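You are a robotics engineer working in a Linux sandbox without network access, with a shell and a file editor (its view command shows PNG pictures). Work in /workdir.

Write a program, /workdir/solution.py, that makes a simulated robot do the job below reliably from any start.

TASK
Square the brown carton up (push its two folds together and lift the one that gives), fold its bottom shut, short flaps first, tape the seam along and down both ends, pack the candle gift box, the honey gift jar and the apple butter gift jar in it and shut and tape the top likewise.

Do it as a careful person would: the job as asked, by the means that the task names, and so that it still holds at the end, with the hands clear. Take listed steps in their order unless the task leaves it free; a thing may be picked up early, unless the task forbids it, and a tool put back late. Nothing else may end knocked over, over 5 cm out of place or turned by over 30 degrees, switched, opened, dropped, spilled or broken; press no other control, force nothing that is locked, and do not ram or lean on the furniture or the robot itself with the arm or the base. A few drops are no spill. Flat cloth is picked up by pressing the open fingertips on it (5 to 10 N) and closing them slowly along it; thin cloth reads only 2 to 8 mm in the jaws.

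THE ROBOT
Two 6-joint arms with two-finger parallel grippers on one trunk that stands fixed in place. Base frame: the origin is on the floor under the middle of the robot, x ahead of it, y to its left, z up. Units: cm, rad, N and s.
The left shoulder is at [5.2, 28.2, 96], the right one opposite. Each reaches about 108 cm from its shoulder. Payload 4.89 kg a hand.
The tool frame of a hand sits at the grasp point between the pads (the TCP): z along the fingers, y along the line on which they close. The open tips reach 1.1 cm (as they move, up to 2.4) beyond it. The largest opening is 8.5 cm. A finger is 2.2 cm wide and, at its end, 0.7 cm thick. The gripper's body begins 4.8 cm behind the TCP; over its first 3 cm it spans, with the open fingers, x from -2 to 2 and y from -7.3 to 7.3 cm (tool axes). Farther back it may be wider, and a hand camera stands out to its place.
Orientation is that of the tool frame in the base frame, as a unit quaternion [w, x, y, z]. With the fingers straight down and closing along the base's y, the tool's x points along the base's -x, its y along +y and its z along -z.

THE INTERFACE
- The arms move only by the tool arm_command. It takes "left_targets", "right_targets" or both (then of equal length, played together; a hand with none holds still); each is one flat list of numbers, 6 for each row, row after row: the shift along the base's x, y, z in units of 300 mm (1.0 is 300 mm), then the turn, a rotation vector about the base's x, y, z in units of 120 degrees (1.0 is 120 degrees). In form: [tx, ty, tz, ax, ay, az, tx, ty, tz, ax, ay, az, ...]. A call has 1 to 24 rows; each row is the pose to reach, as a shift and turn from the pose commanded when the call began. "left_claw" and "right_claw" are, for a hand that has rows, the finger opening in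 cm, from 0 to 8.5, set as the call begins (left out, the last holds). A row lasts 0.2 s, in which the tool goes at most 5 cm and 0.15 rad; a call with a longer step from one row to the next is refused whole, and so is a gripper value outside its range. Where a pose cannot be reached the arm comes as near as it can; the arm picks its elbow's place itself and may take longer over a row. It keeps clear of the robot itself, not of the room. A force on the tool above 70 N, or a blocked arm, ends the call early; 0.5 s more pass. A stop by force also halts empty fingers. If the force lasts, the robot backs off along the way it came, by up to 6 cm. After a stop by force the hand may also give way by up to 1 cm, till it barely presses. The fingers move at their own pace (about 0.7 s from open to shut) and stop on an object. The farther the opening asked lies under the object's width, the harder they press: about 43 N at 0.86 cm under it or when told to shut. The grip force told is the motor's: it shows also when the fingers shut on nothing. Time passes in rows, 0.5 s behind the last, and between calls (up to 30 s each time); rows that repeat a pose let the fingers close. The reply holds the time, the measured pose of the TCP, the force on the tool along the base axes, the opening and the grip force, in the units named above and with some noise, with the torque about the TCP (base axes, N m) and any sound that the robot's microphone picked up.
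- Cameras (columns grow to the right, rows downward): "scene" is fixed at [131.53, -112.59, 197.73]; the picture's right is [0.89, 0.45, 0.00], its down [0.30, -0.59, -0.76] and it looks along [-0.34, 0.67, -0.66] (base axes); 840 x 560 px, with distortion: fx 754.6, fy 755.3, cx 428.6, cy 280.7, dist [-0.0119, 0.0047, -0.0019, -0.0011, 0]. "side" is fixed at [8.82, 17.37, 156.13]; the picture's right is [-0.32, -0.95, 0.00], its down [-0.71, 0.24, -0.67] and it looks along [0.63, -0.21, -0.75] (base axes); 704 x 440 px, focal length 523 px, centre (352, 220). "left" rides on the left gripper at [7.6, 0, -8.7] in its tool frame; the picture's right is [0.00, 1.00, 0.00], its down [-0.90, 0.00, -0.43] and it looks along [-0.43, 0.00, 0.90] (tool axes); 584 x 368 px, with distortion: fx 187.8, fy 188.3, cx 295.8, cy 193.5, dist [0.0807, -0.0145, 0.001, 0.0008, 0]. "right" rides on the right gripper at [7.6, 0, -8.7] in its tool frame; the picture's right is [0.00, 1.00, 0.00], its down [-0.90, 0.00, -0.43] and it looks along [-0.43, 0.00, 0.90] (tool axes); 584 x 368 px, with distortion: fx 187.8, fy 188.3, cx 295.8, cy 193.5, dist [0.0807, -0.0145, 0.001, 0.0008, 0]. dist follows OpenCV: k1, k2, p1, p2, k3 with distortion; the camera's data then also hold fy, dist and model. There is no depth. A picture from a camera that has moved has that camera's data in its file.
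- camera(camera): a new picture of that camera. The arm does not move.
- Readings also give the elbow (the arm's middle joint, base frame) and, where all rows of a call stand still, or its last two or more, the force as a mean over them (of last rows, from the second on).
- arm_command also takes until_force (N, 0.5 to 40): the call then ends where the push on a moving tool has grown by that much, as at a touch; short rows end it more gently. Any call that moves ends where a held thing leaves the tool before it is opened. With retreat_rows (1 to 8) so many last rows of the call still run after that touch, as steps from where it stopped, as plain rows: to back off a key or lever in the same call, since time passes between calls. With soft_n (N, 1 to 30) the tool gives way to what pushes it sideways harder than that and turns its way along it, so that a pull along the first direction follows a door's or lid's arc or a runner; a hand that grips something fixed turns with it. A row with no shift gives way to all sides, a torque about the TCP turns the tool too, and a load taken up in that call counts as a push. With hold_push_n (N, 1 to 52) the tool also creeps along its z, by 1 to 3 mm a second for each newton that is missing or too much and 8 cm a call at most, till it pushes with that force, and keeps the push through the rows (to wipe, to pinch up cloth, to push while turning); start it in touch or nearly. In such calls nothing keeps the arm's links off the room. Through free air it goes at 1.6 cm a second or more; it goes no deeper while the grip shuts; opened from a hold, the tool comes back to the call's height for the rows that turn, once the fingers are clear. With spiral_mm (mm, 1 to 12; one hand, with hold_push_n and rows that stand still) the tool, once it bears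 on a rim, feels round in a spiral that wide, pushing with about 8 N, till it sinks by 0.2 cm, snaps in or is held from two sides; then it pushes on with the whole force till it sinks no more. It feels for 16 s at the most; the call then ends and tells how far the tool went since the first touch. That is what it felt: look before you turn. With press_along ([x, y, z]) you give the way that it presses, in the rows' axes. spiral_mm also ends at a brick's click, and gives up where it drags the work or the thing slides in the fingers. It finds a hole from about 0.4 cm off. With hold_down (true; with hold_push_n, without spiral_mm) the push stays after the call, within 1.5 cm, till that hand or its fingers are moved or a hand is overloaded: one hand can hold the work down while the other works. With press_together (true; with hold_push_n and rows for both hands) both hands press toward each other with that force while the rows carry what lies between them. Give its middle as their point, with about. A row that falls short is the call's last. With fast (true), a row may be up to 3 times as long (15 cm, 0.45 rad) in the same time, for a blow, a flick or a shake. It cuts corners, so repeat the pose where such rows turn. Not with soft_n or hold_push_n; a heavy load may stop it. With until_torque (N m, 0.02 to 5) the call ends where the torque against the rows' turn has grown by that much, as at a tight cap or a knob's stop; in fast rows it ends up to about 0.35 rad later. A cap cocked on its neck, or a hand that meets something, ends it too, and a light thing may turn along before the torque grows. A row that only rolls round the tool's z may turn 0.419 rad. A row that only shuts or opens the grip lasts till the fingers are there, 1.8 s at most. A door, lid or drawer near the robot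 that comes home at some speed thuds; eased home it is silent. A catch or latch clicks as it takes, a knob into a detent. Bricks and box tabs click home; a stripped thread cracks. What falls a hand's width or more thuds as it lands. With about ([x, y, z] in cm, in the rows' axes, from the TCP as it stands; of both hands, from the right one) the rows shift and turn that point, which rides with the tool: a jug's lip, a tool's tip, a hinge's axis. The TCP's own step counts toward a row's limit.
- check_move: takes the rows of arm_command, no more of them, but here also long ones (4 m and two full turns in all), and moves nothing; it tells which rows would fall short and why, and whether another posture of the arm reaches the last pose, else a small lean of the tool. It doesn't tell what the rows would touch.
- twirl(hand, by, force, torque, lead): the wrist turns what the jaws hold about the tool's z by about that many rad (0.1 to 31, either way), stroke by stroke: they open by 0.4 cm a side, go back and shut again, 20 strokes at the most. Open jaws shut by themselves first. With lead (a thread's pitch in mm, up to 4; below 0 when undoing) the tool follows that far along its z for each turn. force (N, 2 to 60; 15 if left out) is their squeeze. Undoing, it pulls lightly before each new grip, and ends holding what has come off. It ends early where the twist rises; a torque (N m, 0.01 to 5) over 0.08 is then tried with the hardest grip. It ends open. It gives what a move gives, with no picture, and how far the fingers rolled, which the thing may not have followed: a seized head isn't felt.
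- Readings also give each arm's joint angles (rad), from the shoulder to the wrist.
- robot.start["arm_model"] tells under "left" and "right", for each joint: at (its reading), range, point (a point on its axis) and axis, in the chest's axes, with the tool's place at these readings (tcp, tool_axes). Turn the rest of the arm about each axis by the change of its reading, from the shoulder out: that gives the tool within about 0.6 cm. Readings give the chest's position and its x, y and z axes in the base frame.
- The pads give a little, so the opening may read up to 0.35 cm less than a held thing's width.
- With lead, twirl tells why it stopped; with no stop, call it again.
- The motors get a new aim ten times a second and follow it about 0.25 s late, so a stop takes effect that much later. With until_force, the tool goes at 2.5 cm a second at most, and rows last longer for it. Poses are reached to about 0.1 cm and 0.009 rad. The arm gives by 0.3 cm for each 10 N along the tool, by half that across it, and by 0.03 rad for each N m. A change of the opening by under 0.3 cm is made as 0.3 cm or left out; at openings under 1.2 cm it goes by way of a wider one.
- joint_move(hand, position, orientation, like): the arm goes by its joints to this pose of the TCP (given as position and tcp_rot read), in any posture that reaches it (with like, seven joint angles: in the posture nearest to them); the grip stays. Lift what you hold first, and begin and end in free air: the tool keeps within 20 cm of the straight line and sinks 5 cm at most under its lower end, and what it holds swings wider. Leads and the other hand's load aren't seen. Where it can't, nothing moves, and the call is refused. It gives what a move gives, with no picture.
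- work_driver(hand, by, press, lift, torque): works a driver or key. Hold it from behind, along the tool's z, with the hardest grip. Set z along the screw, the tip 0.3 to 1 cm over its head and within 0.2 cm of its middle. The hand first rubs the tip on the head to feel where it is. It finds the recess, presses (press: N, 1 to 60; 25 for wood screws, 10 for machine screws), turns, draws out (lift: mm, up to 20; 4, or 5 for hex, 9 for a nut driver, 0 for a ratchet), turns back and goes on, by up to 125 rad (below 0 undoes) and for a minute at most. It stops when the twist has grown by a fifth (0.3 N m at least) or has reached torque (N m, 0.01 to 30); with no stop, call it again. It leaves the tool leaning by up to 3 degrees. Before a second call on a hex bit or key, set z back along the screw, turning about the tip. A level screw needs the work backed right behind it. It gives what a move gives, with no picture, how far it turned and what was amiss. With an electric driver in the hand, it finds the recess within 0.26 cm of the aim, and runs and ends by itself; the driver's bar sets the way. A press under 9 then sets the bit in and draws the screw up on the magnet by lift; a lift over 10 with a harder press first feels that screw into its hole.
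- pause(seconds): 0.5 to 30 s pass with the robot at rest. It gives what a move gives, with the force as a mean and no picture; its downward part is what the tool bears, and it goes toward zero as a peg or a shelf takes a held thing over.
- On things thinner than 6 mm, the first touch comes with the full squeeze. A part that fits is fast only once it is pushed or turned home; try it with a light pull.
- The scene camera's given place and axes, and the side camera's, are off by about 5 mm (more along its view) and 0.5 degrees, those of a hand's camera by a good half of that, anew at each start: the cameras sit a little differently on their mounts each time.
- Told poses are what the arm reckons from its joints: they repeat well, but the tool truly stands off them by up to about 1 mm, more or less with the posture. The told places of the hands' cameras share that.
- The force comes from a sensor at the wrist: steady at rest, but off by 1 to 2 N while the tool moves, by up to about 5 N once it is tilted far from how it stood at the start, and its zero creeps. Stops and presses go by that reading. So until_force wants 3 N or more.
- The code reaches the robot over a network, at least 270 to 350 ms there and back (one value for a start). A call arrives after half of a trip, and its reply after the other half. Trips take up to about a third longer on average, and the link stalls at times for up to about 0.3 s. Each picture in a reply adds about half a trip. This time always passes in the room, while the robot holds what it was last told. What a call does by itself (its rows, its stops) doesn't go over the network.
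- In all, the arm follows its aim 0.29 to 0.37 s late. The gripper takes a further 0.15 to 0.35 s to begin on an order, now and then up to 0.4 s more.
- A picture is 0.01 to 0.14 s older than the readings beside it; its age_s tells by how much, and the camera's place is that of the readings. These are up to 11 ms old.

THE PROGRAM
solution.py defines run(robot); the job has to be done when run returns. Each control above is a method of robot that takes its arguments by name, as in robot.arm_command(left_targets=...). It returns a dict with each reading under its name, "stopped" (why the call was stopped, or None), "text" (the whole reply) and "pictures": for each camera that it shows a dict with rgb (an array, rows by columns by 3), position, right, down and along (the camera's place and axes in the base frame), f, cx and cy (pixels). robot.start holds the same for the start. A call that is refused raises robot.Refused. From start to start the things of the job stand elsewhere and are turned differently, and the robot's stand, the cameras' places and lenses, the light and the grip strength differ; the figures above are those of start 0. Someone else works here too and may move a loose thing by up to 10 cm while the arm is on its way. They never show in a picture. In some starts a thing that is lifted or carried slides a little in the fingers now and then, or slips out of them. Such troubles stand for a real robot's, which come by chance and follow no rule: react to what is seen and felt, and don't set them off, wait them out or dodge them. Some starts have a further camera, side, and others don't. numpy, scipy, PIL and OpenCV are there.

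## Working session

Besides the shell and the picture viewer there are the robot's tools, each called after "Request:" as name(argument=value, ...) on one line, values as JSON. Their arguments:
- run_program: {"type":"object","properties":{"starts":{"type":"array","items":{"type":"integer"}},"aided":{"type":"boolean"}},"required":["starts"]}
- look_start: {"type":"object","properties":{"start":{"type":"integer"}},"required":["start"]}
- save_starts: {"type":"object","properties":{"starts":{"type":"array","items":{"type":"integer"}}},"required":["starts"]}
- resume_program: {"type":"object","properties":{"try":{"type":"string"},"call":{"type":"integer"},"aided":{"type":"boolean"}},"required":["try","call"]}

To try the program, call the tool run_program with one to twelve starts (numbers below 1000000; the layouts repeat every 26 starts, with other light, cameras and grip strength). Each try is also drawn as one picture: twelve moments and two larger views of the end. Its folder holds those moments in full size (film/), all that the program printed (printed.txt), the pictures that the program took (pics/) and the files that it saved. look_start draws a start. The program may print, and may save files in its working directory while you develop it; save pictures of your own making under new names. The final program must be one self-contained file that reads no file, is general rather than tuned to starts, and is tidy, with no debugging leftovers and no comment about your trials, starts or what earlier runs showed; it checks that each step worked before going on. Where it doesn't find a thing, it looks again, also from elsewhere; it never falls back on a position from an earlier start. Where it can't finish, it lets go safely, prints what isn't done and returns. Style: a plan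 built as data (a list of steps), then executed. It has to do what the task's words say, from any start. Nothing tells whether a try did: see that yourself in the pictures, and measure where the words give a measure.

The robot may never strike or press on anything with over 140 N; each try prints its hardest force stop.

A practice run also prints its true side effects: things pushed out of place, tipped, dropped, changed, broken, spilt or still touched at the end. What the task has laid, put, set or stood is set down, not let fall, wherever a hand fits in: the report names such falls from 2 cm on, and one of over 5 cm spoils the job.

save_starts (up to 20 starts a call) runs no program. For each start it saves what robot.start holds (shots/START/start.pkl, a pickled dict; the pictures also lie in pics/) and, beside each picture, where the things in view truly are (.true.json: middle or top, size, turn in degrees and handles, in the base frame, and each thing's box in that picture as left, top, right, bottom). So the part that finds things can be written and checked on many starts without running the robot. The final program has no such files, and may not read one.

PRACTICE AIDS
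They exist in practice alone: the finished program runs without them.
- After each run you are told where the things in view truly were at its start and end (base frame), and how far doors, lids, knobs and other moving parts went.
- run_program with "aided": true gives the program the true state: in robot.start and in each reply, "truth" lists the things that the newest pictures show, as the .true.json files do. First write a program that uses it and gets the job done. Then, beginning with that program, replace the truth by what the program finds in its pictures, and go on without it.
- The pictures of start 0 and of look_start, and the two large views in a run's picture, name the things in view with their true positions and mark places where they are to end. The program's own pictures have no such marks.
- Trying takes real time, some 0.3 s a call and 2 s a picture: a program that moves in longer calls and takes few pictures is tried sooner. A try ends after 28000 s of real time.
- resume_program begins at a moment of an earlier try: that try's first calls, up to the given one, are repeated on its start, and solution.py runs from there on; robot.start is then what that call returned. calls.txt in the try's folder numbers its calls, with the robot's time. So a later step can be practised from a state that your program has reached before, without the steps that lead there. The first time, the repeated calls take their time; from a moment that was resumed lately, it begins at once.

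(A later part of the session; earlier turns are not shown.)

View /workdir/tmp/bot.png

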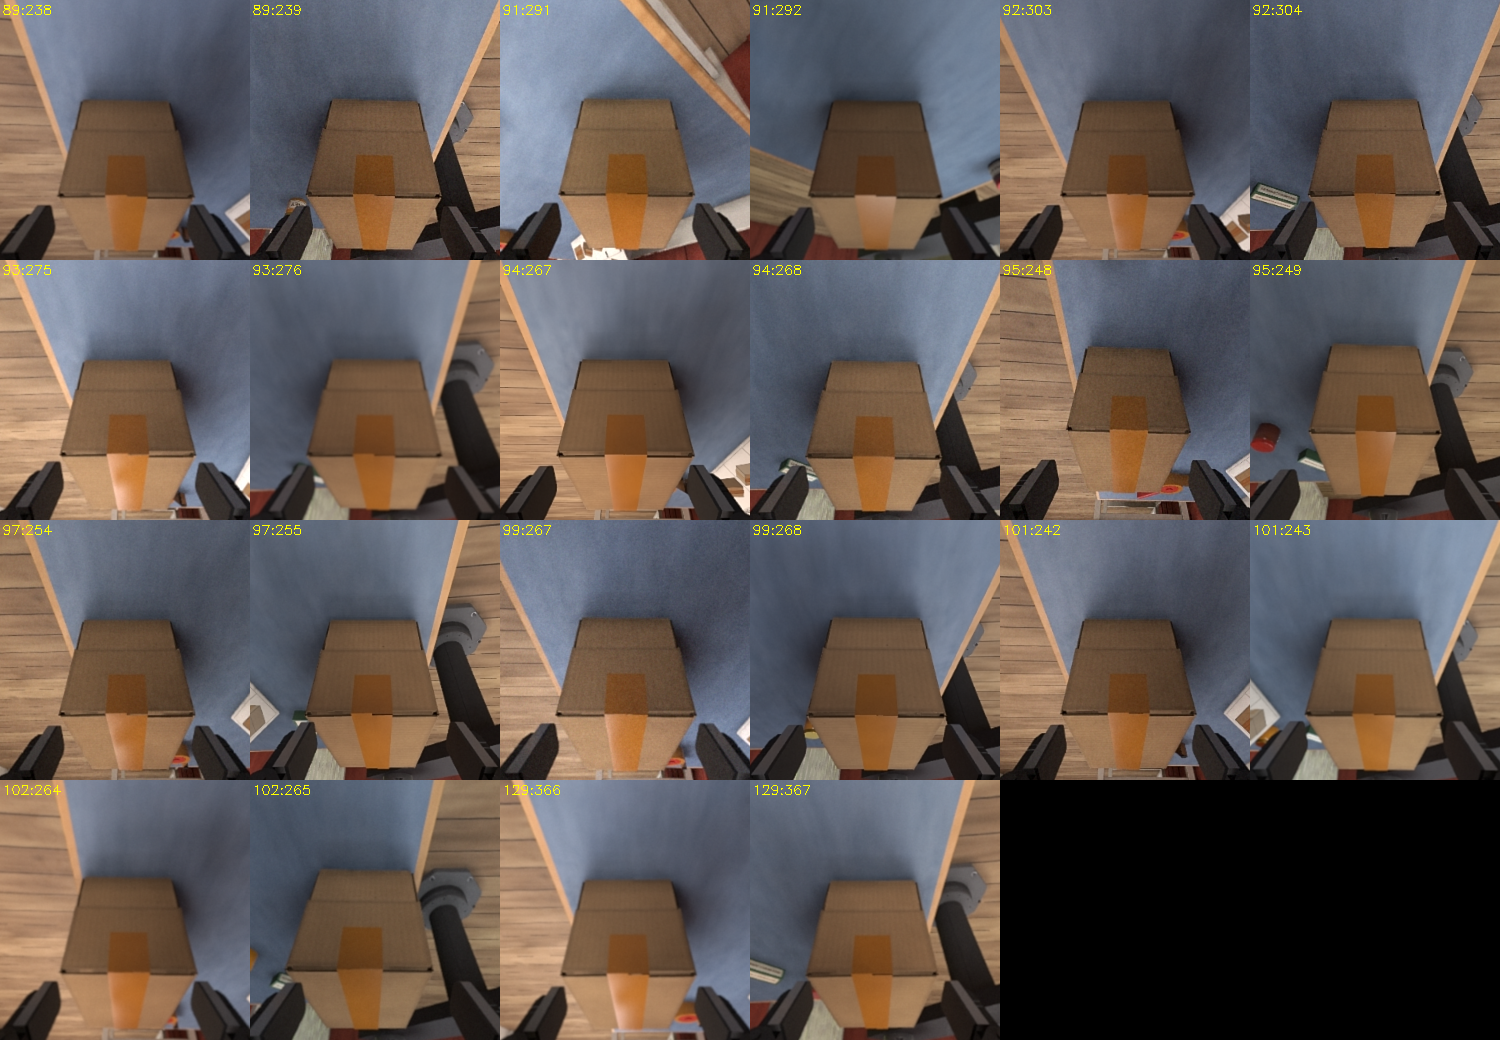

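View /workdir/tmp/top.png

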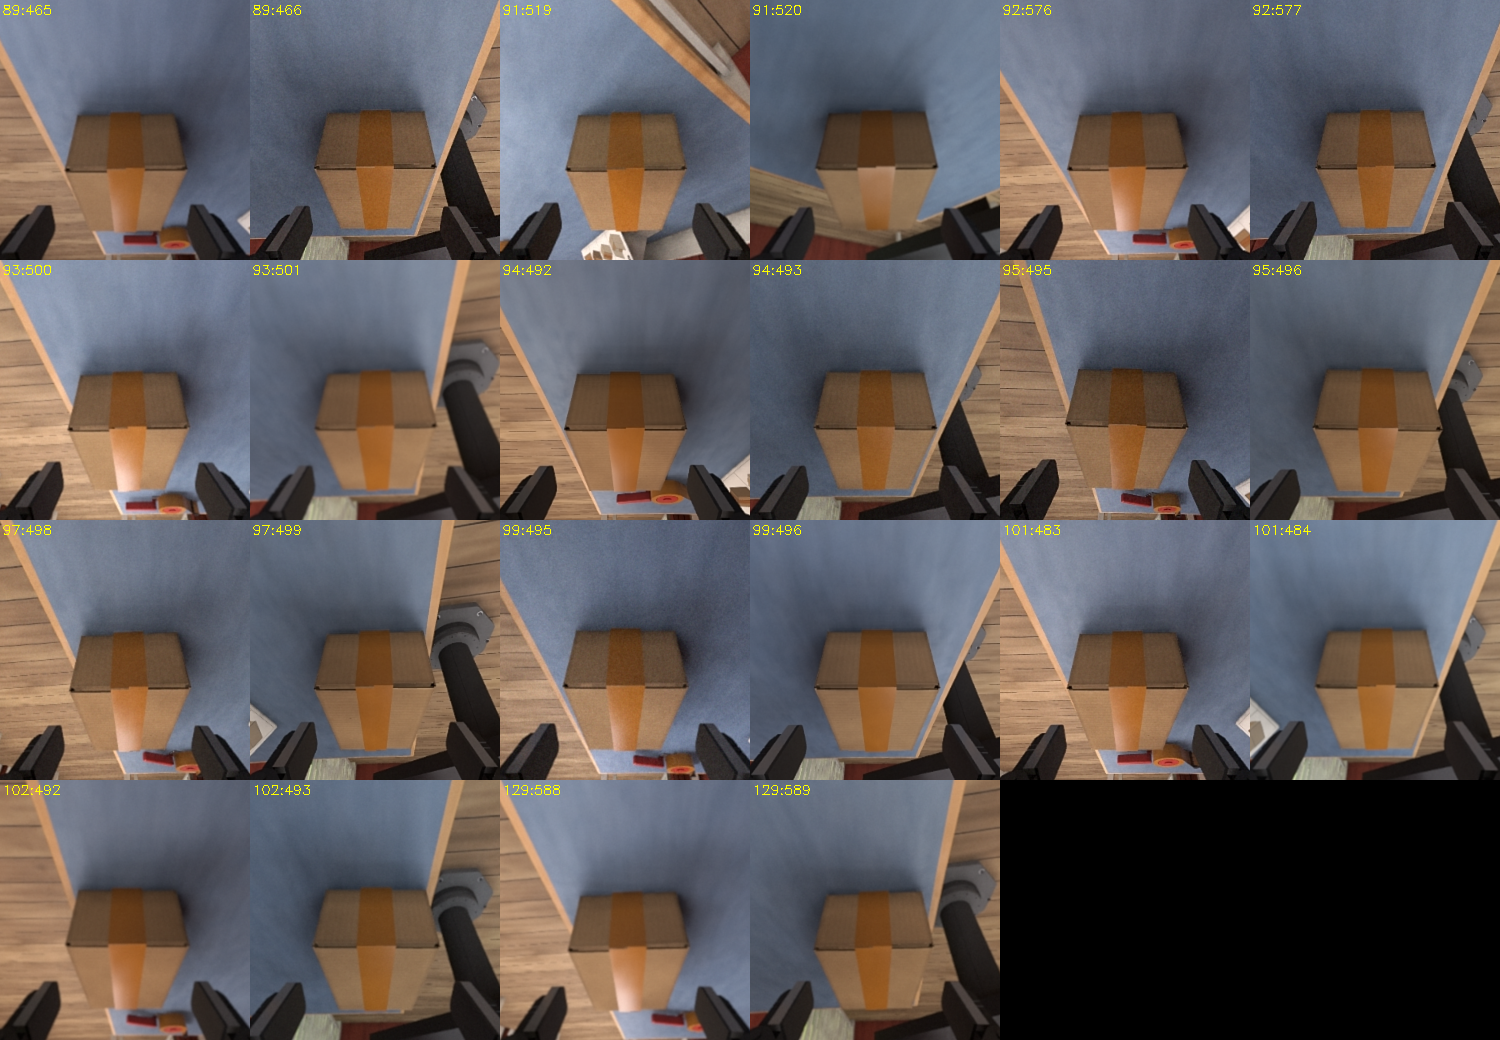

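View /workdir/tmp/in.png

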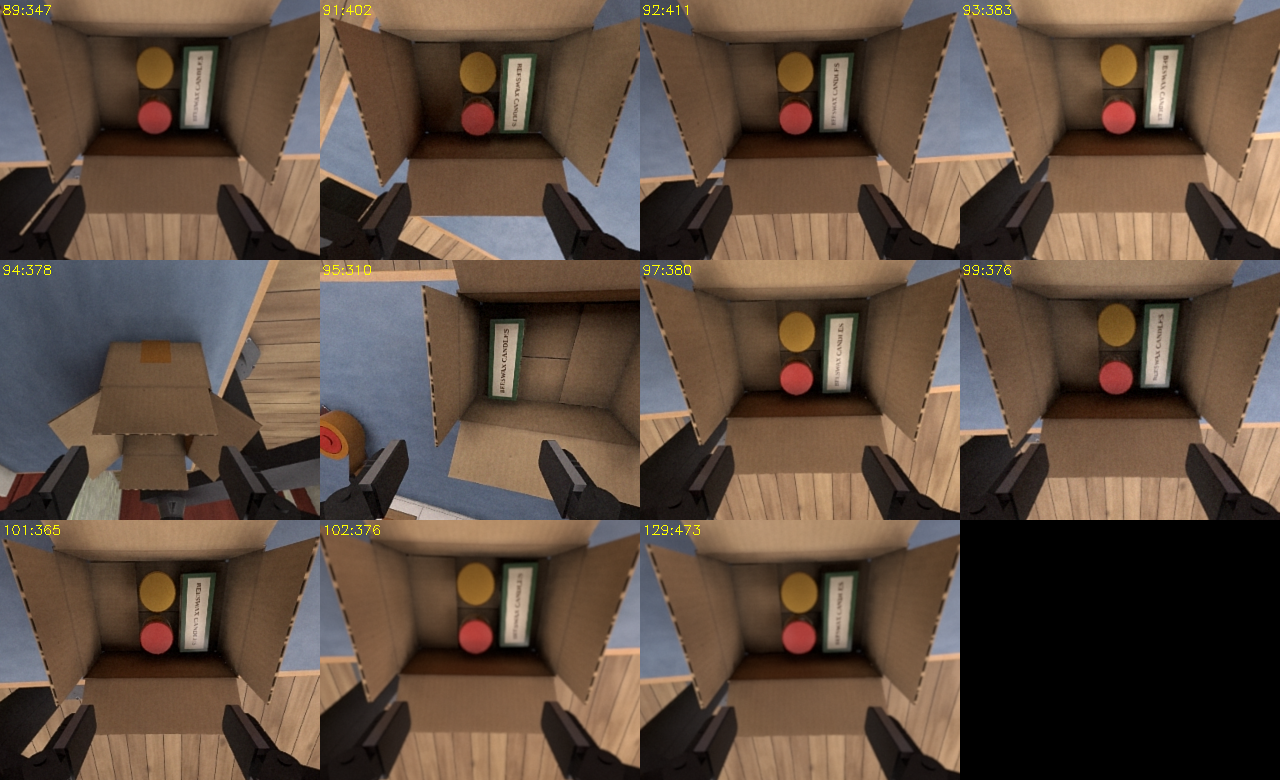

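Request:
run_program(starts=[108,96,98,100,104,105,106,107,109,110,111,112])

```text
start 108: the program ran to its end; ended at 1388 s after 489 calls; force stops 0; side effects: none; picture: runs/083_start108/film.png
truly, at the start (base frame, cm): brown carton middle [38.5, -50.5, 74.2], turned -88.0 degrees; candle gift box middle [45.9, -13.2, 75.6], turned -161.0 degrees; brown carton inside top [33.5, -50.7, 81.8], turned -88.0 degrees; honey gift jar middle [47.9, -29.1, 77.0], turned 128.0 degrees; apple butter gift jar middle [35.1, -27.9, 77.0], turned 146.0 degrees; brown carton back wall middle [39.0, -65.5, 75.1], turned to 178.0 degrees (shut 90.0, open 0.0); brown carton back top flap middle [48.4, -65.2, 75.1], turned to 0.0 degrees (shut 90.0, open 0.0); brown carton front top flap middle [47.9, -50.2, 74.2], turned to 0.0 degrees (shut 90.0, open 0.0); brown carton left top flap middle [47.4, -46.7, 74.8], turned to 0.0 degrees (shut 90.0, open 0.0); brown carton left wall middle [38.4, -47.0, 74.8], turned to 2.0 degrees (shut 90.0, open 0.0); brown carton right top flap middle [48.1, -68.7, 74.4], turned to -0.0 degrees (shut 90.0, open 0.0); brown carton right wall middle [39.2, -69.0, 74.4], turned to 2.0 degrees (shut 90.0, open 0.0); brown carton back bottom flap middle [29.7, -65.9, 75.1], turned to 0.0 degrees (shut 90.0, open 0.0); brown carton front bottom flap middle [29.1, -50.9, 74.2], turned to 0.0 degrees (shut 90.0, open 0.0); brown carton left bottom flap middle [29.4, -47.4, 74.8], turned to 0.0 degrees (shut 90.0, open 0.0); brown carton right bottom flap middle [30.2, -69.4, 74.4], turned to -0.0 degrees (shut 90.0, open 0.0)
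truly, at the end (base frame, cm): brown carton middle [62.8, -7.7, 79.7], turned -51.0 degrees; candle gift box middle [60.6, -17.3, 76.3], turned -140.0 degrees; brown carton inside top [56.8, -12.5, 74.8], turned -51.0 degrees; honey gift jar middle [59.2, -10.0, 77.4], turned 167.0 degrees; apple butter gift jar middle [54.1, -14.1, 77.4], turned -39.0 degrees; brown carton right top flap middle [61.5, -18.4, 84.9], turned to 90.5 degrees (shut 90.0, open 0.0); brown carton back top flap middle [54.0, -15.2, 85.3], turned to 90.1 degrees (shut 90.0, open 0.0); brown carton right wall middle [63.9, -21.4, 79.7], turned to 88.8 degrees (shut 90.0, open 0.0); brown carton back wall middle [51.0, -17.6, 79.7], turned to 91.2 degrees (shut 90.0, open 0.0); brown carton front top flap middle [59.9, -10.1, 85.3], turned to 90.1 degrees (shut 90.0, open 0.0); leaflet middle [74.7, -66.3, 87.3], turned -81.0 degrees; brown carton left top flap middle [52.4, -6.9, 84.9], turned to 90.9 degrees (shut 90.0, open 0.0); brown carton back bottom flap middle [54.0, -15.2, 74.2], turned to 90.0 degrees (shut 90.0, open 0.0)
truly, parts that move: brown carton back wall turns from 90 (shut) to 0 (open) degrees: 178 at the start, 46.1 to 178 on the way, 91.2 at the end; brown carton back top flap turns from 90 (shut) to 0 (open) degrees: 0 at the start, -78.9 to 90.3 on the way, 90.1 at the end; brown carton front top flap turns from 90 (shut) to 0 (open) degrees: 0 at the start, -80.7 to 90.4 on the way, 90.1 at the end; brown carton left top flap turns from 90 (shut) to 0 (open) degrees: 0 at the start, 0 to 149.7 on the way, 90.9 at the end; brown carton left wall turns from 90 (shut) to 0 (open) degrees: 2 at the start, 2 to 133.9 on the way, 88.8 at the end; brown carton right top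 flap turns from 90 (shut) to 0 (open) degrees: -0 at the start, -0 to 149.2 on the way, 90.5 at the end; brown carton right wall turns from 90 (shut) to 0 (open) degrees: 2 at the start, 2 to 133.9 on the way, 88.8 at the end; brown carton back bottom flap turns from 90 (shut) to 0 (open) degrees: 0 at the start, 0 to 90.3 on the way, 90 at the end
clear the way: the apple butter gift jar is no longer under the hand
The carton is packed and taped.

start 96: the program ran to its end; ended at 1090 s after 415 calls; force stops 0; side effects: none; picture: runs/083_start96/film.png
truly, at the start (base frame, cm): brown carton middle [72.0, -9.8, 74.2], turned -39.0 degrees; candle gift box middle [52.3, 15.0, 75.6], turned 80.0 degrees; brown carton inside top [68.8, -13.6, 81.8], turned -39.0 degrees; honey gift jar middle [37.5, 8.6, 77.0], turned 74.0 degrees; apple butter gift jar middle [46.7, 2.0, 77.0], turned -151.0 degrees; brown carton left bottom flap middle [63.6, -14.5, 74.8], turned to 0.0 degrees (shut 90.0, open 0.0); brown carton front bottom flap middle [66.0, -17.0, 74.2], turned to 0.0 degrees (shut 90.0, open 0.0); brown carton left wall middle [69.3, -7.5, 74.8], turned to 2.0 degrees (shut 90.0, open 0.0); brown carton back bottom flap middle [77.6, -26.5, 75.1], turned to 0.0 degrees (shut 90.0, open 0.0); brown carton right bottom flap middle [80.6, -28.5, 74.4], turned to -0.0 degrees (shut 90.0, open 0.0)
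truly, at the end (base frame, cm): brown carton middle [71.0, -4.5, 79.7], turned -45.0 degrees; candle gift box middle [69.7, -13.7, 76.3], turned -134.0 degrees; brown carton inside top [65.5, -9.9, 74.8], turned -45.0 degrees; honey gift jar middle [67.5, -7.0, 77.4], turned 159.0 degrees; apple butter gift jar middle [62.5, -12.2, 77.4], turned 96.0 degrees; brown carton back top flap middle [62.9, -12.8, 85.3], turned to 90.3 degrees (shut 90.0, open 0.0); brown carton right top flap middle [70.7, -15.3, 84.9], turned to 90.5 degrees (shut 90.0, open 0.0); brown carton back wall middle [60.2, -15.5, 79.7], turned to 90.9 degrees (shut 90.0, open 0.0); brown carton right wall middle [73.5, -17.9, 79.7], turned to 89.1 degrees (shut 90.0, open 0.0); brown carton front top flap middle [68.3, -7.2, 85.3], turned to 90.2 degrees (shut 90.0, open 0.0); brown carton left top flap middle [60.4, -4.7, 84.8], turned to 91.3 degrees (shut 90.0, open 0.0)
truly, parts that move: brown carton left bottom flap turns from 90 (shut) to 0 (open) degrees: 0 at the start, 0 to 152.9 on the way, 90 at the end; brown carton front bottom flap turns from 90 (shut) to 0 (open) degrees: 0 at the start, 0 to 90.4 on the way, 90 at the end; brown carton left wall turns from 90 (shut) to 0 (open) degrees: 2 at the start, 2 to 134.4 on the way, 89.1 at the end; brown carton back bottom flap turns from 90 (shut) to 0 (open) degrees: 0 at the start, 0 to 90.3 on the way, 90 at the end; brown carton right bottom flap turns from 90 (shut) to 0 (open) degrees: -0 at the start, -0 to 147.9 on the way, 89.7 at the end; brown carton right wall turns from 90 (shut) to 0 (open) degrees: 2 at the start, 2 to 134.4 on the way, 89.1 at the end; brown carton back wall turns from 90 (shut) to 0 (open) degrees: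 178 at the start, 45.6 to 178 on the way, 90.9 at the end; brown carton right top flap turns from 90 (shut) to 0 (open) degrees: -0 at the start, -0 to 149.1 on the way, 90.5 at the end
The carton is packed and taped.

start 98: the program ran to its end; ended at 1180 s after 448 calls; force stops 0; side effects: none; picture: runs/083_start98/film.png
truly, at the start (base frame, cm): brown carton middle [76.7, -18.7, 74.2], turned -45.0 degrees; candle gift box middle [64.8, 11.7, 75.6], turned 151.0 degrees; brown carton inside top [73.2, -22.2, 81.8], turned -45.0 degrees; honey gift jar middle [75.9, 4.7, 77.0], turned 125.0 degrees; apple butter gift jar middle [63.5, -0.8, 77.0], turned 89.0 degrees; brown carton left bottom flap middle [67.9, -22.6, 74.8], turned to 0.0 degrees (shut 90.0, open 0.0); brown carton front bottom flap middle [70.1, -25.4, 74.2], turned to 0.0 degrees (shut 90.0, open 0.0); brown carton left wall middle [74.2, -16.3, 74.8], turned to 2.0 degrees (shut 90.0, open 0.0); brown carton back bottom flap middle [80.7, -36.0, 75.1], turned to 0.0 degrees (shut 90.0, open 0.0); brown carton right bottom flap middle [83.4, -38.2, 74.4], turned to -0.0 degrees (shut 90.0, open 0.0); brown carton back wall middle [87.3, -29.3, 75.1], turned to 178.0 degrees (shut 90.0, open 0.0); brown carton left top flap middle [80.6, -9.9, 74.8], turned to 0.0 degrees (shut 90.0, open 0.0); brown carton right wall middle [89.8, -31.8, 74.4], turned to 2.0 degrees (shut 90.0, open 0.0); brown carton front top flap middle [83.4, -12.1, 74.2], turned to 0.0 degrees (shut 90.0, open 0.0); brown carton back top flap middle [94.0, -22.7, 75.1], turned to 0.0 degrees (shut 90.0, open 0.0); brown carton right top flap middle [96.2, -25.5, 74.4], turned to -0.0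 degrees (shut 90.0, open 0.0)
truly, at the end (base frame, cm): brown carton middle [70.0, -5.2, 79.7], turned -46.0 degrees; candle gift box middle [68.6, -15.3, 76.3], turned -135.0 degrees; brown carton inside top [64.5, -10.5, 74.8], turned -46.0 degrees; honey gift jar middle [66.6, -8.5, 77.4], turned -151.0 degrees; apple butter gift jar middle [62.4, -12.4, 77.4], turned -30.0 degrees; brown carton back top flap middle [62.0, -13.5, 85.3], turned to 89.9 degrees (shut 90.0, open 0.0); brown carton right top flap middle [69.7, -16.1, 84.8], turned to 92.3 degrees (shut 90.0, open 0.0); brown carton back wall middle [59.2, -16.1, 79.7], turned to 91.6 degrees (shut 90.0, open 0.0); brown carton right wall middle [72.4, -18.8, 79.7], turned to 88.4 degrees (shut 90.0, open 0.0); brown carton front top flap middle [67.3, -7.9, 85.3], turned to 89.9 degrees (shut 90.0, open 0.0); brown carton left top flap middle [59.6, -5.3, 84.9], turned to 89.7 degrees (shut 90.0, open 0.0); brown carton back bottom flap middle [62.0, -13.5, 74.2], turned to 90.0 degrees (shut 90.0, open 0.0)
truly, parts that move: brown carton left bottom flap turns from 90 (shut) to 0 (open) degrees: 0 at the start, 0 to 152.4 on the way, 89.8 at the end; brown carton front bottom flap turns from 90 (shut) to 0 (open) degrees: 0 at the start, 0 to 90.3 on the way, 90 at the end; brown carton left wall turns from 90 (shut) to 0 (open) degrees: 2 at the start, 2 to 133.8 on the way, 88.4 at the end; brown carton back bottom flap turns from 90 (shut) to 0 (open) degrees: 0 at the start, 0 to 90.3 on the way, 90 at the end; brown carton right bottom flap turns from 90 (shut) to 0 (open) degrees: -0 at the start, -0.1 to 148.3 on the way, 89.7 at the end; brown carton back wall turns from 90 (shut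) to 0 (open) degrees: 178 at the start, 46.2 to 178 on the way, 91.6 at the end; brown carton left top flap turns from 90 (shut) to 0 (open) degrees: 0 at the start, 0 to 146.4 on the way, 89.7 at the end; brown carton right wall turns from 90 (shut) to 0 (open) degrees: 2 at the start, 2 to 133.8 on the way, 88.4 at the end
The carton is packed and taped.

start 100: the program ran to its end; ended at 1319 s after 493 calls; force stops 0; side effects: none; picture: runs/083_start100/film.png
truly, at the start (base frame, cm): brown carton middle [80.0, -13.8, 74.2], turned -50.0 degrees; candle gift box middle [68.2, 12.0, 75.6], turned -73.0 degrees; brown carton inside top [76.1, -17.0, 81.8], turned -50.0 degrees; honey gift jar middle [60.7, 3.6, 77.0], turned 127.0 degrees; apple butter gift jar middle [50.9, 4.9, 77.0], turned -138.0 degrees; brown carton front bottom flap middle [72.7, -19.8, 74.2], turned to 0.0 degrees (shut 90.0, open 0.0); brown carton left bottom flap middle [70.8, -16.9, 74.8], turned to 0.0 degrees (shut 90.0, open 0.0); brown carton back bottom flap middle [82.3, -31.4, 75.1], turned to 0.0 degrees (shut 90.0, open 0.0); brown carton right bottom flap middle [84.9, -33.8, 74.4], turned to -0.0 degrees (shut 90.0, open 0.0); brown carton left wall middle [77.7, -11.1, 74.8], turned to 2.0 degrees (shut 90.0, open 0.0); brown carton back wall middle [89.5, -25.4, 75.1], turned to 178.0 degrees (shut 90.0, open 0.0); brown carton right wall middle [91.8, -28.1, 74.4], turned to 2.0 degrees (shut 90.0, open 0.0)
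truly, at the end (base frame, cm): brown carton middle [70.5, -4.1, 79.7], turned -48.0 degrees; brown carton back top flap middle [62.0, -11.9, 85.3], turned to 90.3 degrees (shut 90.0, open 0.0); brown carton right top flap middle [69.8, -14.8, 84.9], turned to 90.4 degrees (shut 90.0, open 0.0); brown carton back wall middle [59.2, -14.5, 79.7], turned to 90.3 degrees (shut 90.0, open 0.0); brown carton right wall middle [72.4, -17.6, 79.7], turned to 89.7 degrees (shut 90.0, open 0.0); brown carton front top flap middle [67.7, -6.7, 85.3], turned to 90.3 degrees (shut 90.0, open 0.0); brown carton left top flap middle [59.9, -3.8, 84.9], turned to 90.7 degrees (shut 90.0, open 0.0)
truly, parts that move: brown carton front bottom flap turns from 90 (shut) to 0 (open) degrees: 0 at the start, 0 to 90.4 on the way, 90 at the end; brown carton left bottom flap turns from 90 (shut) to 0 (open) degrees: 0 at the start, 0 to 150.6 on the way, 89.7 at the end; brown carton back bottom flap turns from 90 (shut) to 0 (open) degrees: 0 at the start, 0 to 90.4 on the way, 90 at the end; brown carton right bottom flap turns from 90 (shut) to 0 (open) degrees: -0 at the start, -0.1 to 149.8 on the way, 89.7 at the end; brown carton left wall turns from 90 (shut) to 0 (open) degrees: 2 at the start, 2 to 133.8 on the way, 89.7 at the end; brown carton back wall turns from 90 (shut) to 0 (open) degrees: 178 at the start, 46.2 to 178 on the way, 90.3 at the end; brown carton right wall turns from 90 (shut) to 0 (open) degrees: 2 at the start, 2 to 133.8 on the way, 89.7 at the end; brown carton right top flap turns from 90 (shut) to 0 (open) degrees: -0 at the start, -0 to 149 on the way, 90.4 at the end
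tape the top: the tape gun has slipped from the right hand
The carton is packed and taped.

start 104: the program ran to its end; ended at 1122 s after 433 calls; force stops 0; side effects: none; picture: runs/083_start104/film.png
truly, at the start (base frame, cm): brown carton middle [76.7, -4.6, 74.2], turned -45.0 degrees; candle gift box middle [64.0, 22.7, 75.6], turned 66.0 degrees; brown carton inside top [73.2, -8.1, 81.8], turned -45.0 degrees; honey gift jar middle [59.3, -0.3, 77.0], turned 151.0 degrees; apple butter gift jar middle [46.3, 17.0, 77.0], turned 174.0 degrees; brown carton front bottom flap middle [70.1, -11.2, 74.2], turned to 0.0 degrees (shut 90.0, open 0.0); brown carton left bottom flap middle [67.9, -8.5, 74.8], turned to 0.0 degrees (shut 90.0, open 0.0); brown carton back bottom flap middle [80.7, -21.8, 75.1], turned to 0.0 degrees (shut 90.0, open 0.0); brown carton right bottom flap middle [83.4, -24.0, 74.4], turned to -0.0 degrees (shut 90.0, open 0.0)
truly, at the end (base frame, cm): brown carton middle [71.6, -2.4, 79.7], turned -48.0 degrees; candle gift box middle [69.9, -12.0, 76.3], turned 43.0 degrees; brown carton inside top [65.8, -7.5, 74.8], turned -48.0 degrees; honey gift jar middle [68.3, -5.0, 77.4], turned -148.0 degrees; apple butter gift jar middle [63.1, -9.5, 77.4], turned 55.0 degrees; brown carton back top flap middle [63.1, -10.3, 85.3], turned to 90.3 degrees (shut 90.0, open 0.0); brown carton right top flap middle [70.8, -13.2, 84.8], turned to 91.1 degrees (shut 90.0, open 0.0); brown carton back wall middle [60.3, -12.8, 79.7], turned to 91.2 degrees (shut 90.0, open 0.0); brown carton right wall middle [73.3, -16.0, 79.7], turned to 88.8 degrees (shut 90.0, open 0.0)
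truly, parts that move: brown carton front bottom flap turns from 90 (shut) to 0 (open) degrees: 0 at the start, 0 to 90.4 on the way, 90 at the end; brown carton left bottom flap turns from 90 (shut) to 0 (open) degrees: 0 at the start, 0 to 151 on the way, 89.7 at the end; brown carton back bottom flap turns from 90 (shut) to 0 (open) degrees: 0 at the start, 0 to 90.4 on the way, 90 at the end; brown carton right bottom flap turns from 90 (shut) to 0 (open) degrees: -0 at the start, -0.1 to 149.7 on the way, 89.7 at the end; brown carton right wall turns from 90 (shut) to 0 (open) degrees: 2 at the start, 2 to 133.9 on the way, 88.8 at the end; brown carton back wall turns from 90 (shut) to 0 (open) degrees: 178 at the start, 46.1 to 178 on the way, 91.2 at the end; brown carton right top flap turns from 90 (shut) to 0 (open) degrees: -0 at the start, -0 to 150.1 on the way, 91.1 at the end; brown carton left top flap turns from 90 (shut) to 0 (open) degrees: 0 at the start, 0 to 148.3 on the way, 90 at the end
The carton is packed and taped.

start 105: the program ran to its end; ended at 1213 s after 451 calls; force stops 0; side effects: none; picture: runs/083_start105/film.png
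truly, at the start (base frame, cm): brown carton middle [83.2, -16.5, 74.2], turned -55.0 degrees; candle gift box middle [78.0, 6.9, 75.6], turned 0.0 degrees; brown carton inside top [79.1, -19.4, 81.8], turned -55.0 degrees; honey gift jar middle [52.8, -12.4, 77.0], turned 55.0 degrees; apple butter gift jar middle [55.9, 9.8, 77.0], turned -60.0 degrees; brown carton front bottom flap middle [75.5, -21.9, 74.2], turned to 0.0 degrees (shut 90.0, open 0.0); brown carton left bottom flap middle [73.8, -18.8, 74.8], turned to 0.0 degrees (shut 90.0, open 0.0); brown carton back bottom flap middle [84.2, -34.2, 75.1], turned to 0.0 degrees (shut 90.0, open 0.0); brown carton right bottom flap middle [86.5, -36.8, 74.4], turned to -0.0 degrees (shut 90.0, open 0.0); brown carton left wall middle [81.2, -13.6, 74.8], turned to 2.0 degrees (shut 90.0, open 0.0)
truly, at the end (base frame, cm): brown carton middle [70.0, -5.0, 79.7], turned -47.0 degrees; candle gift box middle [68.5, -14.9, 76.3], turned 45.0 degrees; brown carton inside top [64.4, -10.2, 74.8], turned -47.0 degrees; honey gift jar middle [66.5, -8.0, 77.4], turned 142.0 degrees; apple butter gift jar middle [61.9, -12.2, 77.4], turned -178.0 degrees; brown carton back top flap middle [61.9, -13.2, 85.3], turned to 90.0 degrees (shut 90.0, open 0.0); brown carton right top flap middle [69.4, -15.9, 84.8], turned to 91.3 degrees (shut 90.0, open 0.0); brown carton back wall middle [59.0, -15.8, 79.7], turned to 92.0 degrees (shut 90.0, open 0.0); brown carton right wall middle [72.1, -18.7, 79.7], turned to 88.0 degrees (shut 90.0, open 0.0); brown carton front top flap middle [67.2, -7.6, 85.3], turned to 90.0 degrees (shut 90.0, open 0.0); brown carton left top flap middle [59.6, -4.9, 84.9], turned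 to 90.0 degrees (shut 90.0, open 0.0); brown carton back bottom flap middle [61.9, -13.2, 74.2], turned to 90.0 degrees (shut 90.0, open 0.0)
truly, parts that move: brown carton front bottom flap turns from 90 (shut) to 0 (open) degrees: 0 at the start, 0 to 90.4 on the way, 90 at the end; brown carton left bottom flap turns from 90 (shut) to 0 (open) degrees: 0 at the start, 0 to 150.7 on the way, 89.7 at the end; brown carton back bottom flap turns from 90 (shut) to 0 (open) degrees: 0 at the start, 0 to 90.3 on the way, 90 at the end; brown carton right bottom flap turns from 90 (shut) to 0 (open) degrees: -0 at the start, -0 to 149 on the way, 89.7 at the end; brown carton left wall turns from 90 (shut) to 0 (open) degrees: 2 at the start, 2 to 134 on the way, 88 at the end; brown carton right wall turns from 90 (shut) to 0 (open) degrees: 2 at the start, 2 to 134 on the way, 88 at the end; brown carton back wall turns from 90 (shut) to 0 (open) degrees: 178 at the start, 46 to 178 on the way, 92 at the end; brown carton right top flap turns from 90 (shut) to 0 (open) degrees: -0 at the start, -0 to 150.5 on the way, 91.3 at the end
The carton is packed and taped.

start 106: the program ran to its end; ended at 1243 s after 455 calls; force stops 0; side effects: none; picture: runs/083_start106/film.png
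truly, at the start (base frame, cm): brown carton middle [79.5, -13.8, 74.2], turned -35.0 degrees; candle gift box middle [69.3, 11.3, 75.6], turned 137.0 degrees; brown carton inside top [76.6, -17.8, 81.8], turned -35.0 degrees; honey gift jar middle [56.4, -12.6, 77.0], turned 9.0 degrees; apple butter gift jar middle [65.1, 0.4, 77.0], turned -51.0 degrees; brown carton front bottom flap middle [74.0, -21.4, 74.2], turned to 0.0 degrees (shut 90.0, open 0.0); brown carton back bottom flap middle [86.3, -30.1, 75.1], turned to 0.0 degrees (shut 90.0, open 0.0); brown carton left bottom flap middle [71.4, -19.1, 74.8], turned to 0.0 degrees (shut 90.0, open 0.0); brown carton back wall middle [91.7, -22.4, 75.1], turned to 178.0 degrees (shut 90.0, open 0.0); brown carton left wall middle [76.6, -11.7, 74.8], turned to 2.0 degrees (shut 90.0, open 0.0); brown carton left top flap middle [81.8, -4.4, 74.8], turned to 0.0 degrees (shut 90.0, open 0.0); brown carton front top flap middle [84.9, -6.1, 74.2], turned to 0.0 degrees (shut 90.0, open 0.0); brown carton back top flap middle [97.1, -14.8, 75.1], turned to 0.0 degrees (shut 90.0, open 0.0)
truly, at the end (base frame, cm): brown carton middle [70.5, -4.5, 79.7], turned -47.0 degrees; candle gift box middle [69.3, -13.9, 76.3], turned -136.0 degrees; brown carton inside top [64.9, -9.8, 74.8], turned -47.0 degrees; honey gift jar middle [67.2, -6.9, 77.4], turned 94.0 degrees; apple butter gift jar middle [62.4, -11.7, 77.4], turned -167.0 degrees; brown carton back top flap middle [62.3, -12.6, 85.3], turned to 90.0 degrees (shut 90.0, open 0.0); brown carton right top flap middle [70.0, -15.3, 84.8], turned to 91.1 degrees (shut 90.0, open 0.0); brown carton back wall middle [59.5, -15.3, 79.7], turned to 91.0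 degrees (shut 90.0, open 0.0); brown carton right wall middle [72.7, -18.0, 79.7], turned to 89.0 degrees (shut 90.0, open 0.0); brown carton front top flap middle [67.7, -7.1, 85.3], turned to 89.9 degrees (shut 90.0, open 0.0); brown carton left top flap middle [60.0, -4.5, 84.9], turned to 89.7 degrees (shut 90.0, open 0.0)
truly, parts that move: brown carton front bottom flap turns from 90 (shut) to 0 (open) degrees: 0 at the start, 0 to 90.3 on the way, 90 at the end; brown carton back bottom flap turns from 90 (shut) to 0 (open) degrees: 0 at the start, 0 to 90.3 on the way, 90 at the end; brown carton left bottom flap turns from 90 (shut) to 0 (open) degrees: 0 at the start, 0 to 146.9 on the way, 89.7 at the end; brown carton back wall turns from 90 (shut) to 0 (open) degrees: 178 at the start, 45.8 to 178 on the way, 91 at the end; brown carton left wall turns from 90 (shut) to 0 (open) degrees: 2 at the start, 2 to 134.2 on the way, 89 at the end; brown carton left top flap turns from 90 (shut) to 0 (open) degrees: 0 at the start, 0 to 147.5 on the way, 89.7 at the end; brown carton front top flap turns from 90 (shut) to 0 (open) degrees: 0 at the start, -80.7 to 90.3 on the way, 89.9 at the end; brown carton back top flap turns from 90 (shut) to 0 (open) degrees: 0 at the start, -77.9 to 90.3 on the way, 90 at the end
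The carton is packed and taped.

start 107: the program ran to its end; ended at 1253 s after 462 calls; force stops 0; side effects: none; picture: runs/083_start107/film.png
truly, at the start (base frame, cm): candle gift box middle [68.0, 12.2, 75.6], turned -175.0 degrees; brown carton inside top [81.7, -7.7, 81.8], turned -108.0 degrees; honey gift jar middle [62.3, -10.5, 77.0], turned 165.0 degrees; apple butter gift jar middle [47.4, 0.1, 77.0], turned -125.0 degrees; brown carton right bottom flap middle [72.0, -23.9, 74.4], turned to -0.0 degrees (shut 90.0, open 0.0); brown carton back bottom flap middle [72.7, -20.5, 75.1], turned to 0.0 degrees (shut 90.0, open 0.0); brown carton right wall middle [80.5, -26.8, 74.4], turned to 2.0 degrees (shut 90.0, open 0.0); brown carton back wall middle [81.6, -23.4, 75.1], turned to 178.0 degrees (shut 90.0, open 0.0); brown carton left bottom flap middle [79.0, -3.0, 74.8], turned to 0.0 degrees (shut 90.0, open 0.0); brown carton front bottom flap middle [77.5, -6.3, 74.2], turned to 0.0 degrees (shut 90.0, open 0.0); brown carton right top flap middle [89.1, -29.6, 74.4], turned to -0.0 degrees (shut 90.0, open 0.0); brown carton back top flap middle [90.6, -26.4, 75.1], turned to 0.0 degrees (shut 90.0, open 0.0)
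truly, at the end (base frame, cm): brown carton middle [71.4, -3.6, 79.7], turned -46.0 degrees; candle gift box middle [70.2, -13.1, 76.3], turned -135.0 degrees; brown carton inside top [65.9, -8.9, 74.8], turned -46.0 degrees; honey gift jar middle [68.4, -6.0, 77.4], turned -110.0 degrees; apple butter gift jar middle [63.7, -10.4, 77.4], turned 115.0 degrees; brown carton back top flap middle [63.2, -11.6, 85.3], turned to 90.2 degrees (shut 90.0, open 0.0); brown carton right top flap middle [71.0, -14.3, 84.9], turned to 91.0 degrees (shut 90.0, open 0.0); brown carton back wall middle [60.4, -14.3, 79.7], turned to 90.6 degrees (shut 90.0, open 0.0); brown carton right wall middle [73.6, -17.0, 79.7], turned to 89.4 degrees (shut 90.0, open 0.0); brown carton front top flap middle [68.7, -6.2, 85.3], turned to 90.2 degrees (shut 90.0, open 0.0)
truly, parts that move: brown carton right bottom flap turns from 90 (shut) to 0 (open) degrees: -0 at the start, -0 to 148.5 on the way, 89.7 at the end; brown carton back bottom flap turns from 90 (shut) to 0 (open) degrees: 0 at the start, 0 to 90.3 on the way, 90 at the end; brown carton right wall turns from 90 (shut) to 0 (open) degrees: 2 at the start, 2 to 133.3 on the way, 89.4 at the end; brown carton back wall turns from 90 (shut) to 0 (open) degrees: 178 at the start, 46.7 to 178 on the way, 90.6 at the end; brown carton left bottom flap turns from 90 (shut) to 0 (open) degrees: 0 at the start, 0 to 150.6 on the way, 89.7 at the end; brown carton front bottom flap turns from 90 (shut) to 0 (open) degrees: 0 at the start, 0 to 90.3 on the way, 90 at the end; brown carton right top flap turns from 90 (shut) to 0 (open) degrees: -0 at the start, -0 to 149.8 on the way, 91 at the end; brown carton back top flap turns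 from 90 (shut) to 0 (open) degrees: 0 at the start, -78.8 to 90.3 on the way, 90.2 at the end
clear the way: the apple butter gift jar is no longer under the hand
The carton is packed and taped.

start 109: the program ran to its end; ended at 1166 s after 440 calls; force stops 0; side effects: none; picture: runs/083_start109/film.png
truly, at the start (base frame, cm): brown carton middle [74.1, -10.1, 74.2], turned -44.0 degrees; candle gift box middle [66.8, 16.4, 75.6], turned -161.0 degrees; brown carton inside top [70.6, -13.6, 81.8], turned -44.0 degrees; honey gift jar middle [70.0, 31.6, 77.0], turned 102.0 degrees; apple butter gift jar middle [50.4, 12.0, 77.0], turned -52.0 degrees; brown carton left bottom flap middle [65.3, -14.1, 74.8], turned to 0.0 degrees (shut 90.0, open 0.0); brown carton front bottom flap middle [67.5, -16.8, 74.2], turned to 0.0 degrees (shut 90.0, open 0.0); brown carton back bottom flap middle [78.2, -27.3, 75.1], turned to 0.0 degrees (shut 90.0, open 0.0); brown carton left wall middle [71.6, -7.6, 74.8], turned to 2.0 degrees (shut 90.0, open 0.0); brown carton right bottom flap middle [81.0, -29.5, 74.4], turned to -0.0 degrees (shut 90.0, open 0.0); brown carton left top flap middle [77.8, -1.2, 74.8], turned to 0.0 degrees (shut 90.0, open 0.0); brown carton back wall middle [84.8, -20.6, 75.1], turned to 178.0 degrees (shut 90.0, open 0.0); brown carton front top flap middle [80.6, -3.4, 74.2], turned to 0.0 degrees (shut 90.0, open 0.0); brown carton right wall middle [87.3, -23.0, 74.4], turned to 2.0 degrees (shut 90.0, open 0.0); leaflet middle [105.5, 25.5, 87.3], turned -40.0 degrees
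truly, at the end (base frame, cm): brown carton middle [73.5, 0.7, 79.7], turned -47.0 degrees; candle gift box middle [71.6, -8.7, 76.3], turned -136.0 degrees; brown carton inside top [67.9, -4.5, 74.8], turned -47.0 degrees; honey gift jar middle [69.9, -1.6, 77.4], turned 147.0 degrees; apple butter gift jar middle [64.6, -6.7, 77.4], turned -168.0 degrees; brown carton back top flap middle [65.2, -7.3, 85.3], turned to 89.7 degrees (shut 90.0, open 0.0); brown carton right top flap middle [72.9, -10.0, 84.9], turned to 90.8 degrees (shut 90.0, open 0.0); brown carton back wall middle [62.4, -9.9, 79.7], turned to 90.9 degrees (shut 90.0, open 0.0)
truly, parts that move: brown carton left bottom flap turns from 90 (shut) to 0 (open) degrees: 0 at the start, 0 to 148.6 on the way, 89.7 at the end; brown carton front bottom flap turns from 90 (shut) to 0 (open) degrees: 0 at the start, 0 to 90.3 on the way, 90 at the end; brown carton back bottom flap turns from 90 (shut) to 0 (open) degrees: 0 at the start, 0 to 90.3 on the way, 90 at the end; brown carton left wall turns from 90 (shut) to 0 (open) degrees: 2 at the start, 2 to 133.8 on the way, 89.1 at the end; brown carton right bottom flap turns from 90 (shut) to 0 (open) degrees: -0 at the start, -0 to 152.2 on the way, 89.7 at the end; brown carton left top flap turns from 90 (shut) to 0 (open) degrees: 0 at the start, 0 to 150.6 on the way, 91.5 at the end; brown carton back wall turns from 90 (shut) to 0 (open) degrees: 178 at the start, 46.2 to 178 on the way, 90.9 at the end; brown carton front top flap turns from 90 (shut) to 0 (open) degrees: 0 at the start, -76.5 to 90.4 on the way, 89.8 at the end
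The carton is packed and taped.

start 110: the program ran to its end; ended at 1251 s after 473 calls; force stops 0; side effects: none; picture: runs/083_start110/film.png
truly, at the start (base frame, cm): brown carton middle [79.3, -7.2, 74.2], turned 62.0 degrees; candle gift box middle [59.8, 24.4, 75.6], turned 75.0 degrees; brown carton inside top [83.7, -9.6, 81.8], turned 62.0 degrees; honey gift jar middle [61.4, 6.6, 77.0], turned 134.0 degrees; apple butter gift jar middle [52.7, 15.2, 77.0], turned -134.0 degrees; brown carton left wall middle [77.6, -10.3, 74.8], turned to 2.0 degrees (shut 90.0, open 0.0); brown carton left bottom flap middle [85.6, -14.6, 74.8], turned to 0.0 degrees (shut 90.0, open 0.0); brown carton left top flap middle [69.7, -6.0, 74.8], turned to 0.0 degrees (shut 90.0, open 0.0); brown carton front bottom flap middle [87.6, -11.7, 74.2], turned to 0.0 degrees (shut 90.0, open 0.0); brown carton front top flap middle [71.1, -2.7, 74.2], turned to 0.0 degrees (shut 90.0, open 0.0); brown carton right top flap middle [80.2, 13.4, 74.4], turned to -0.0 degrees (shut 90.0, open 0.0); brown carton back top flap middle [78.2, 10.5, 75.1], turned to 0.0 degrees (shut 90.0, open 0.0); brown carton back wall middle [86.4, 6.0, 75.1], turned to 178.0 degrees (shut 90.0, open 0.0); brown carton back bottom flap middle [94.7, 1.5, 75.1], turned to 0.0 degrees (shut 90.0, open 0.0)
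truly, at the end (base frame, cm): brown carton middle [73.5, -0.6, 79.7], turned -49.0 degrees; candle gift box middle [71.9, -10.1, 76.3], turned 43.0 degrees; brown carton inside top [67.7, -5.7, 74.8], turned -49.0 degrees; honey gift jar middle [70.1, -2.9, 77.4], turned -165.0 degrees; apple butter gift jar middle [64.9, -7.4, 77.4], turned 107.0 degrees; brown carton back top flap middle [65.1, -8.5, 85.3], turned to 90.2 degrees (shut 90.0, open 0.0); brown carton right top flap middle [72.6, -11.4, 84.9], turned to 89.9 degrees (shut 90.0, open 0.0); brown carton back wall middle [62.2, -11.0, 79.7], turned to 91.5 degrees (shut 90.0, open 0.0); brown carton right wall middle [75.2, -14.2, 79.7], turned to 88.5 degrees (shut 90.0, open 0.0)
truly, parts that move: brown carton left wall turns from 90 (shut) to 0 (open) degrees: 2 at the start, 2 to 133.8 on the way, 88.5 at the end; brown carton left bottom flap turns from 90 (shut) to 0 (open) degrees: 0 at the start, 0 to 146 on the way, 89.7 at the end; brown carton left top flap turns from 90 (shut) to 0 (open) degrees: 0 at the start, 0 to 149.8 on the way, 90.9 at the end; brown carton front bottom flap turns from 90 (shut) to 0 (open) degrees: 0 at the start, 0 to 90.3 on the way, 90 at the end; brown carton front top flap turns from 90 (shut) to 0 (open) degrees: 0 at the start, -80.4 to 90.2 on the way, 90.2 at the end; brown carton right top flap turns from 90 (shut) to 0 (open) degrees: -0 at the start, -0.1 to 146.2 on the way, 89.9 at the end; brown carton back top flap turns from 90 (shut) to 0 (open) degrees: 0 at the start, -78.1 to 90.2 on the way, 90.2 at the end; brown carton back wall turns from 90 (shut) to 0 (open) degrees: 178 at the start, 46.2 to 178 on the way, 91.5 at the end
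The carton is packed and taped.

start 111: the program ran to its end; ended at 1195 s after 447 calls; force stops 0; side effects: none; picture: runs/083_start111/film.png
truly, at the start (base frame, cm): brown carton middle [81.8, -18.4, 74.2], turned -38.0 degrees; candle gift box middle [78.0, 9.3, 75.6], turned 51.0 degrees; brown carton inside top [78.8, -22.4, 81.8], turned -38.0 degrees; honey gift jar middle [54.8, 8.7, 77.0], turned 113.0 degrees; apple butter gift jar middle [65.8, 1.8, 77.0], turned -21.0 degrees; brown carton left bottom flap middle [73.5, -23.4, 74.8], turned to 0.0 degrees (shut 90.0, open 0.0); brown carton front bottom flap middle [76.1, -25.9, 74.2], turned to 0.0 degrees (shut 90.0, open 0.0); brown carton back bottom flap middle [87.9, -35.0, 75.1], turned to 0.0 degrees (shut 90.0, open 0.0); brown carton left wall middle [79.0, -16.3, 74.8], turned to 2.0 degrees (shut 90.0, open 0.0); brown carton right bottom flap middle [90.9, -36.9, 74.4], turned to -0.0 degrees (shut 90.0, open 0.0)
truly, at the end (base frame, cm): brown carton middle [73.1, 0.0, 79.7], turned -49.0 degrees; candle gift box middle [70.6, -9.4, 76.3], turned 42.0 degrees; brown carton inside top [67.2, -5.0, 74.8], turned -49.0 degrees; honey gift jar middle [69.2, -2.4, 77.4], turned 174.0 degrees; apple butter gift jar middle [63.9, -7.1, 77.4], turned -139.0 degrees; brown carton back top flap middle [64.6, -7.9, 85.3], turned to 90.1 degrees (shut 90.0, open 0.0); brown carton right top flap middle [72.1, -10.8, 84.9], turned to 89.8 degrees (shut 90.0, open 0.0); brown carton back wall middle [61.7, -10.4, 79.7], turned to 91.9 degrees (shut 90.0, open 0.0); brown carton right wall middle [74.7, -13.7, 79.7], turned to 88.1 degrees (shut 90.0, open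 0.0)
truly, parts that move: brown carton left bottom flap turns from 90 (shut) to 0 (open) degrees: 0 at the start, 0 to 151.4 on the way, 89.7 at the end; brown carton front bottom flap turns from 90 (shut) to 0 (open) degrees: 0 at the start, 0 to 90.4 on the way, 90 at the end; brown carton back bottom flap turns from 90 (shut) to 0 (open) degrees: 0 at the start, 0 to 90.3 on the way, 90 at the end; brown carton left wall turns from 90 (shut) to 0 (open) degrees: 2 at the start, 2 to 133.9 on the way, 88.1 at the end; brown carton right bottom flap turns from 90 (shut) to 0 (open) degrees: -0 at the start, -0.1 to 148.6 on the way, 89.7 at the end; brown carton back wall turns from 90 (shut) to 0 (open) degrees: 178 at the start, 46.1 to 178 on the way, 91.9 at the end; brown carton right wall turns from 90 (shut) to 0 (open) degrees: 2 at the start, 2 to 133.9 on the way, 88.1 at the end; brown carton back top flap turns from 90 (shut) to 0 (open) degrees: 0 at the start, -79.6 to 90.3 on the way, 90.1 at the end
The carton is packed and taped.

start 112: the program ran to its end; ended at 1126 s after 427 calls; force stops 0; side effects: none; picture: runs/083_start112/film.png
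truly, at the start (base frame, cm): brown carton middle [76.7, -11.7, 74.2], turned -45.0 degrees; candle gift box middle [55.6, 14.8, 75.6], turned 95.0 degrees; brown carton inside top [73.2, -15.2, 81.8], turned -45.0 degrees; honey gift jar middle [52.5, -12.9, 77.0], turned -116.0 degrees; apple butter gift jar middle [49.5, 2.4, 77.0], turned 84.0 degrees; brown carton back bottom flap middle [80.7, -28.9, 75.1], turned to 0.0 degrees (shut 90.0, open 0.0); brown carton right bottom flap middle [83.4, -31.1, 74.4], turned to -0.0 degrees (shut 90.0, open 0.0); brown carton front bottom flap middle [70.1, -18.3, 74.2], turned to 0.0 degrees (shut 90.0, open 0.0); brown carton left bottom flap middle [67.9, -15.5, 74.8], turned to 0.0 degrees (shut 90.0, open 0.0); brown carton back wall middle [87.3, -22.3, 75.1], turned to 178.0 degrees (shut 90.0, open 0.0); brown carton left wall middle [74.2, -9.2, 74.8], turned to 2.0 degrees (shut 90.0, open 0.0); brown carton left top flap middle [80.6, -2.8, 74.8], turned to 0.0 degrees (shut 90.0, open 0.0); brown carton right wall middle [89.8, -24.8, 74.4], turned to 2.0 degrees (shut 90.0, open 0.0)
truly, at the end (base frame, cm): brown carton middle [71.5, -2.7, 79.7], turned -49.0 degrees; candle gift box middle [70.0, -12.3, 76.3], turned -137.0 degrees; brown carton inside top [65.8, -7.8, 74.8], turned -49.0 degrees; honey gift jar middle [68.2, -4.9, 77.4], turned -57.0 degrees; apple butter gift jar middle [63.2, -9.3, 77.4], turned -37.0 degrees; brown carton back top flap middle [63.2, -10.7, 85.3], turned to 90.3 degrees (shut 90.0, open 0.0); brown carton right top flap middle [70.7, -13.6, 84.9], turned to 90.0 degrees (shut 90.0, open 0.0); brown carton back wall middle [60.3, -13.2, 79.7], turned to 91.7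 degrees (shut 90.0, open 0.0); brown carton right wall middle [73.3, -16.4, 79.7], turned to 88.3 degrees (shut 90.0, open 0.0)
truly, parts that move: brown carton back bottom flap turns from 90 (shut) to 0 (open) degrees: 0 at the start, 0 to 90.3 on the way, 90 at the end; brown carton right bottom flap turns from 90 (shut) to 0 (open) degrees: -0 at the start, -0 to 144.5 on the way, 89.7 at the end; brown carton front bottom flap turns from 90 (shut) to 0 (open) degrees: 0 at the start, 0 to 90.3 on the way, 90 at the end; brown carton left bottom flap turns from 90 (shut) to 0 (open) degrees: 0 at the start, 0 to 155.5 on the way, 91.3 at the end; brown carton back wall turns from 90 (shut) to 0 (open) degrees: 178 at the start, 46.9 to 178 on the way, 91.7 at the end; brown carton left wall turns from 90 (shut) to 0 (open) degrees: 2 at the start, 2 to 133.1 on the way, 88.3 at the end; brown carton left top flap turns from 90 (shut) to 0 (open) degrees: 0 at the start, 0 to 151.3 on the way, 91.9 at the end; brown carton right wall turns from 90 (shut) to 0 (open) degrees: 2 at the start, 2 to 133.1 on the way, 88.3 at the end
The carton is packed and taped.
```

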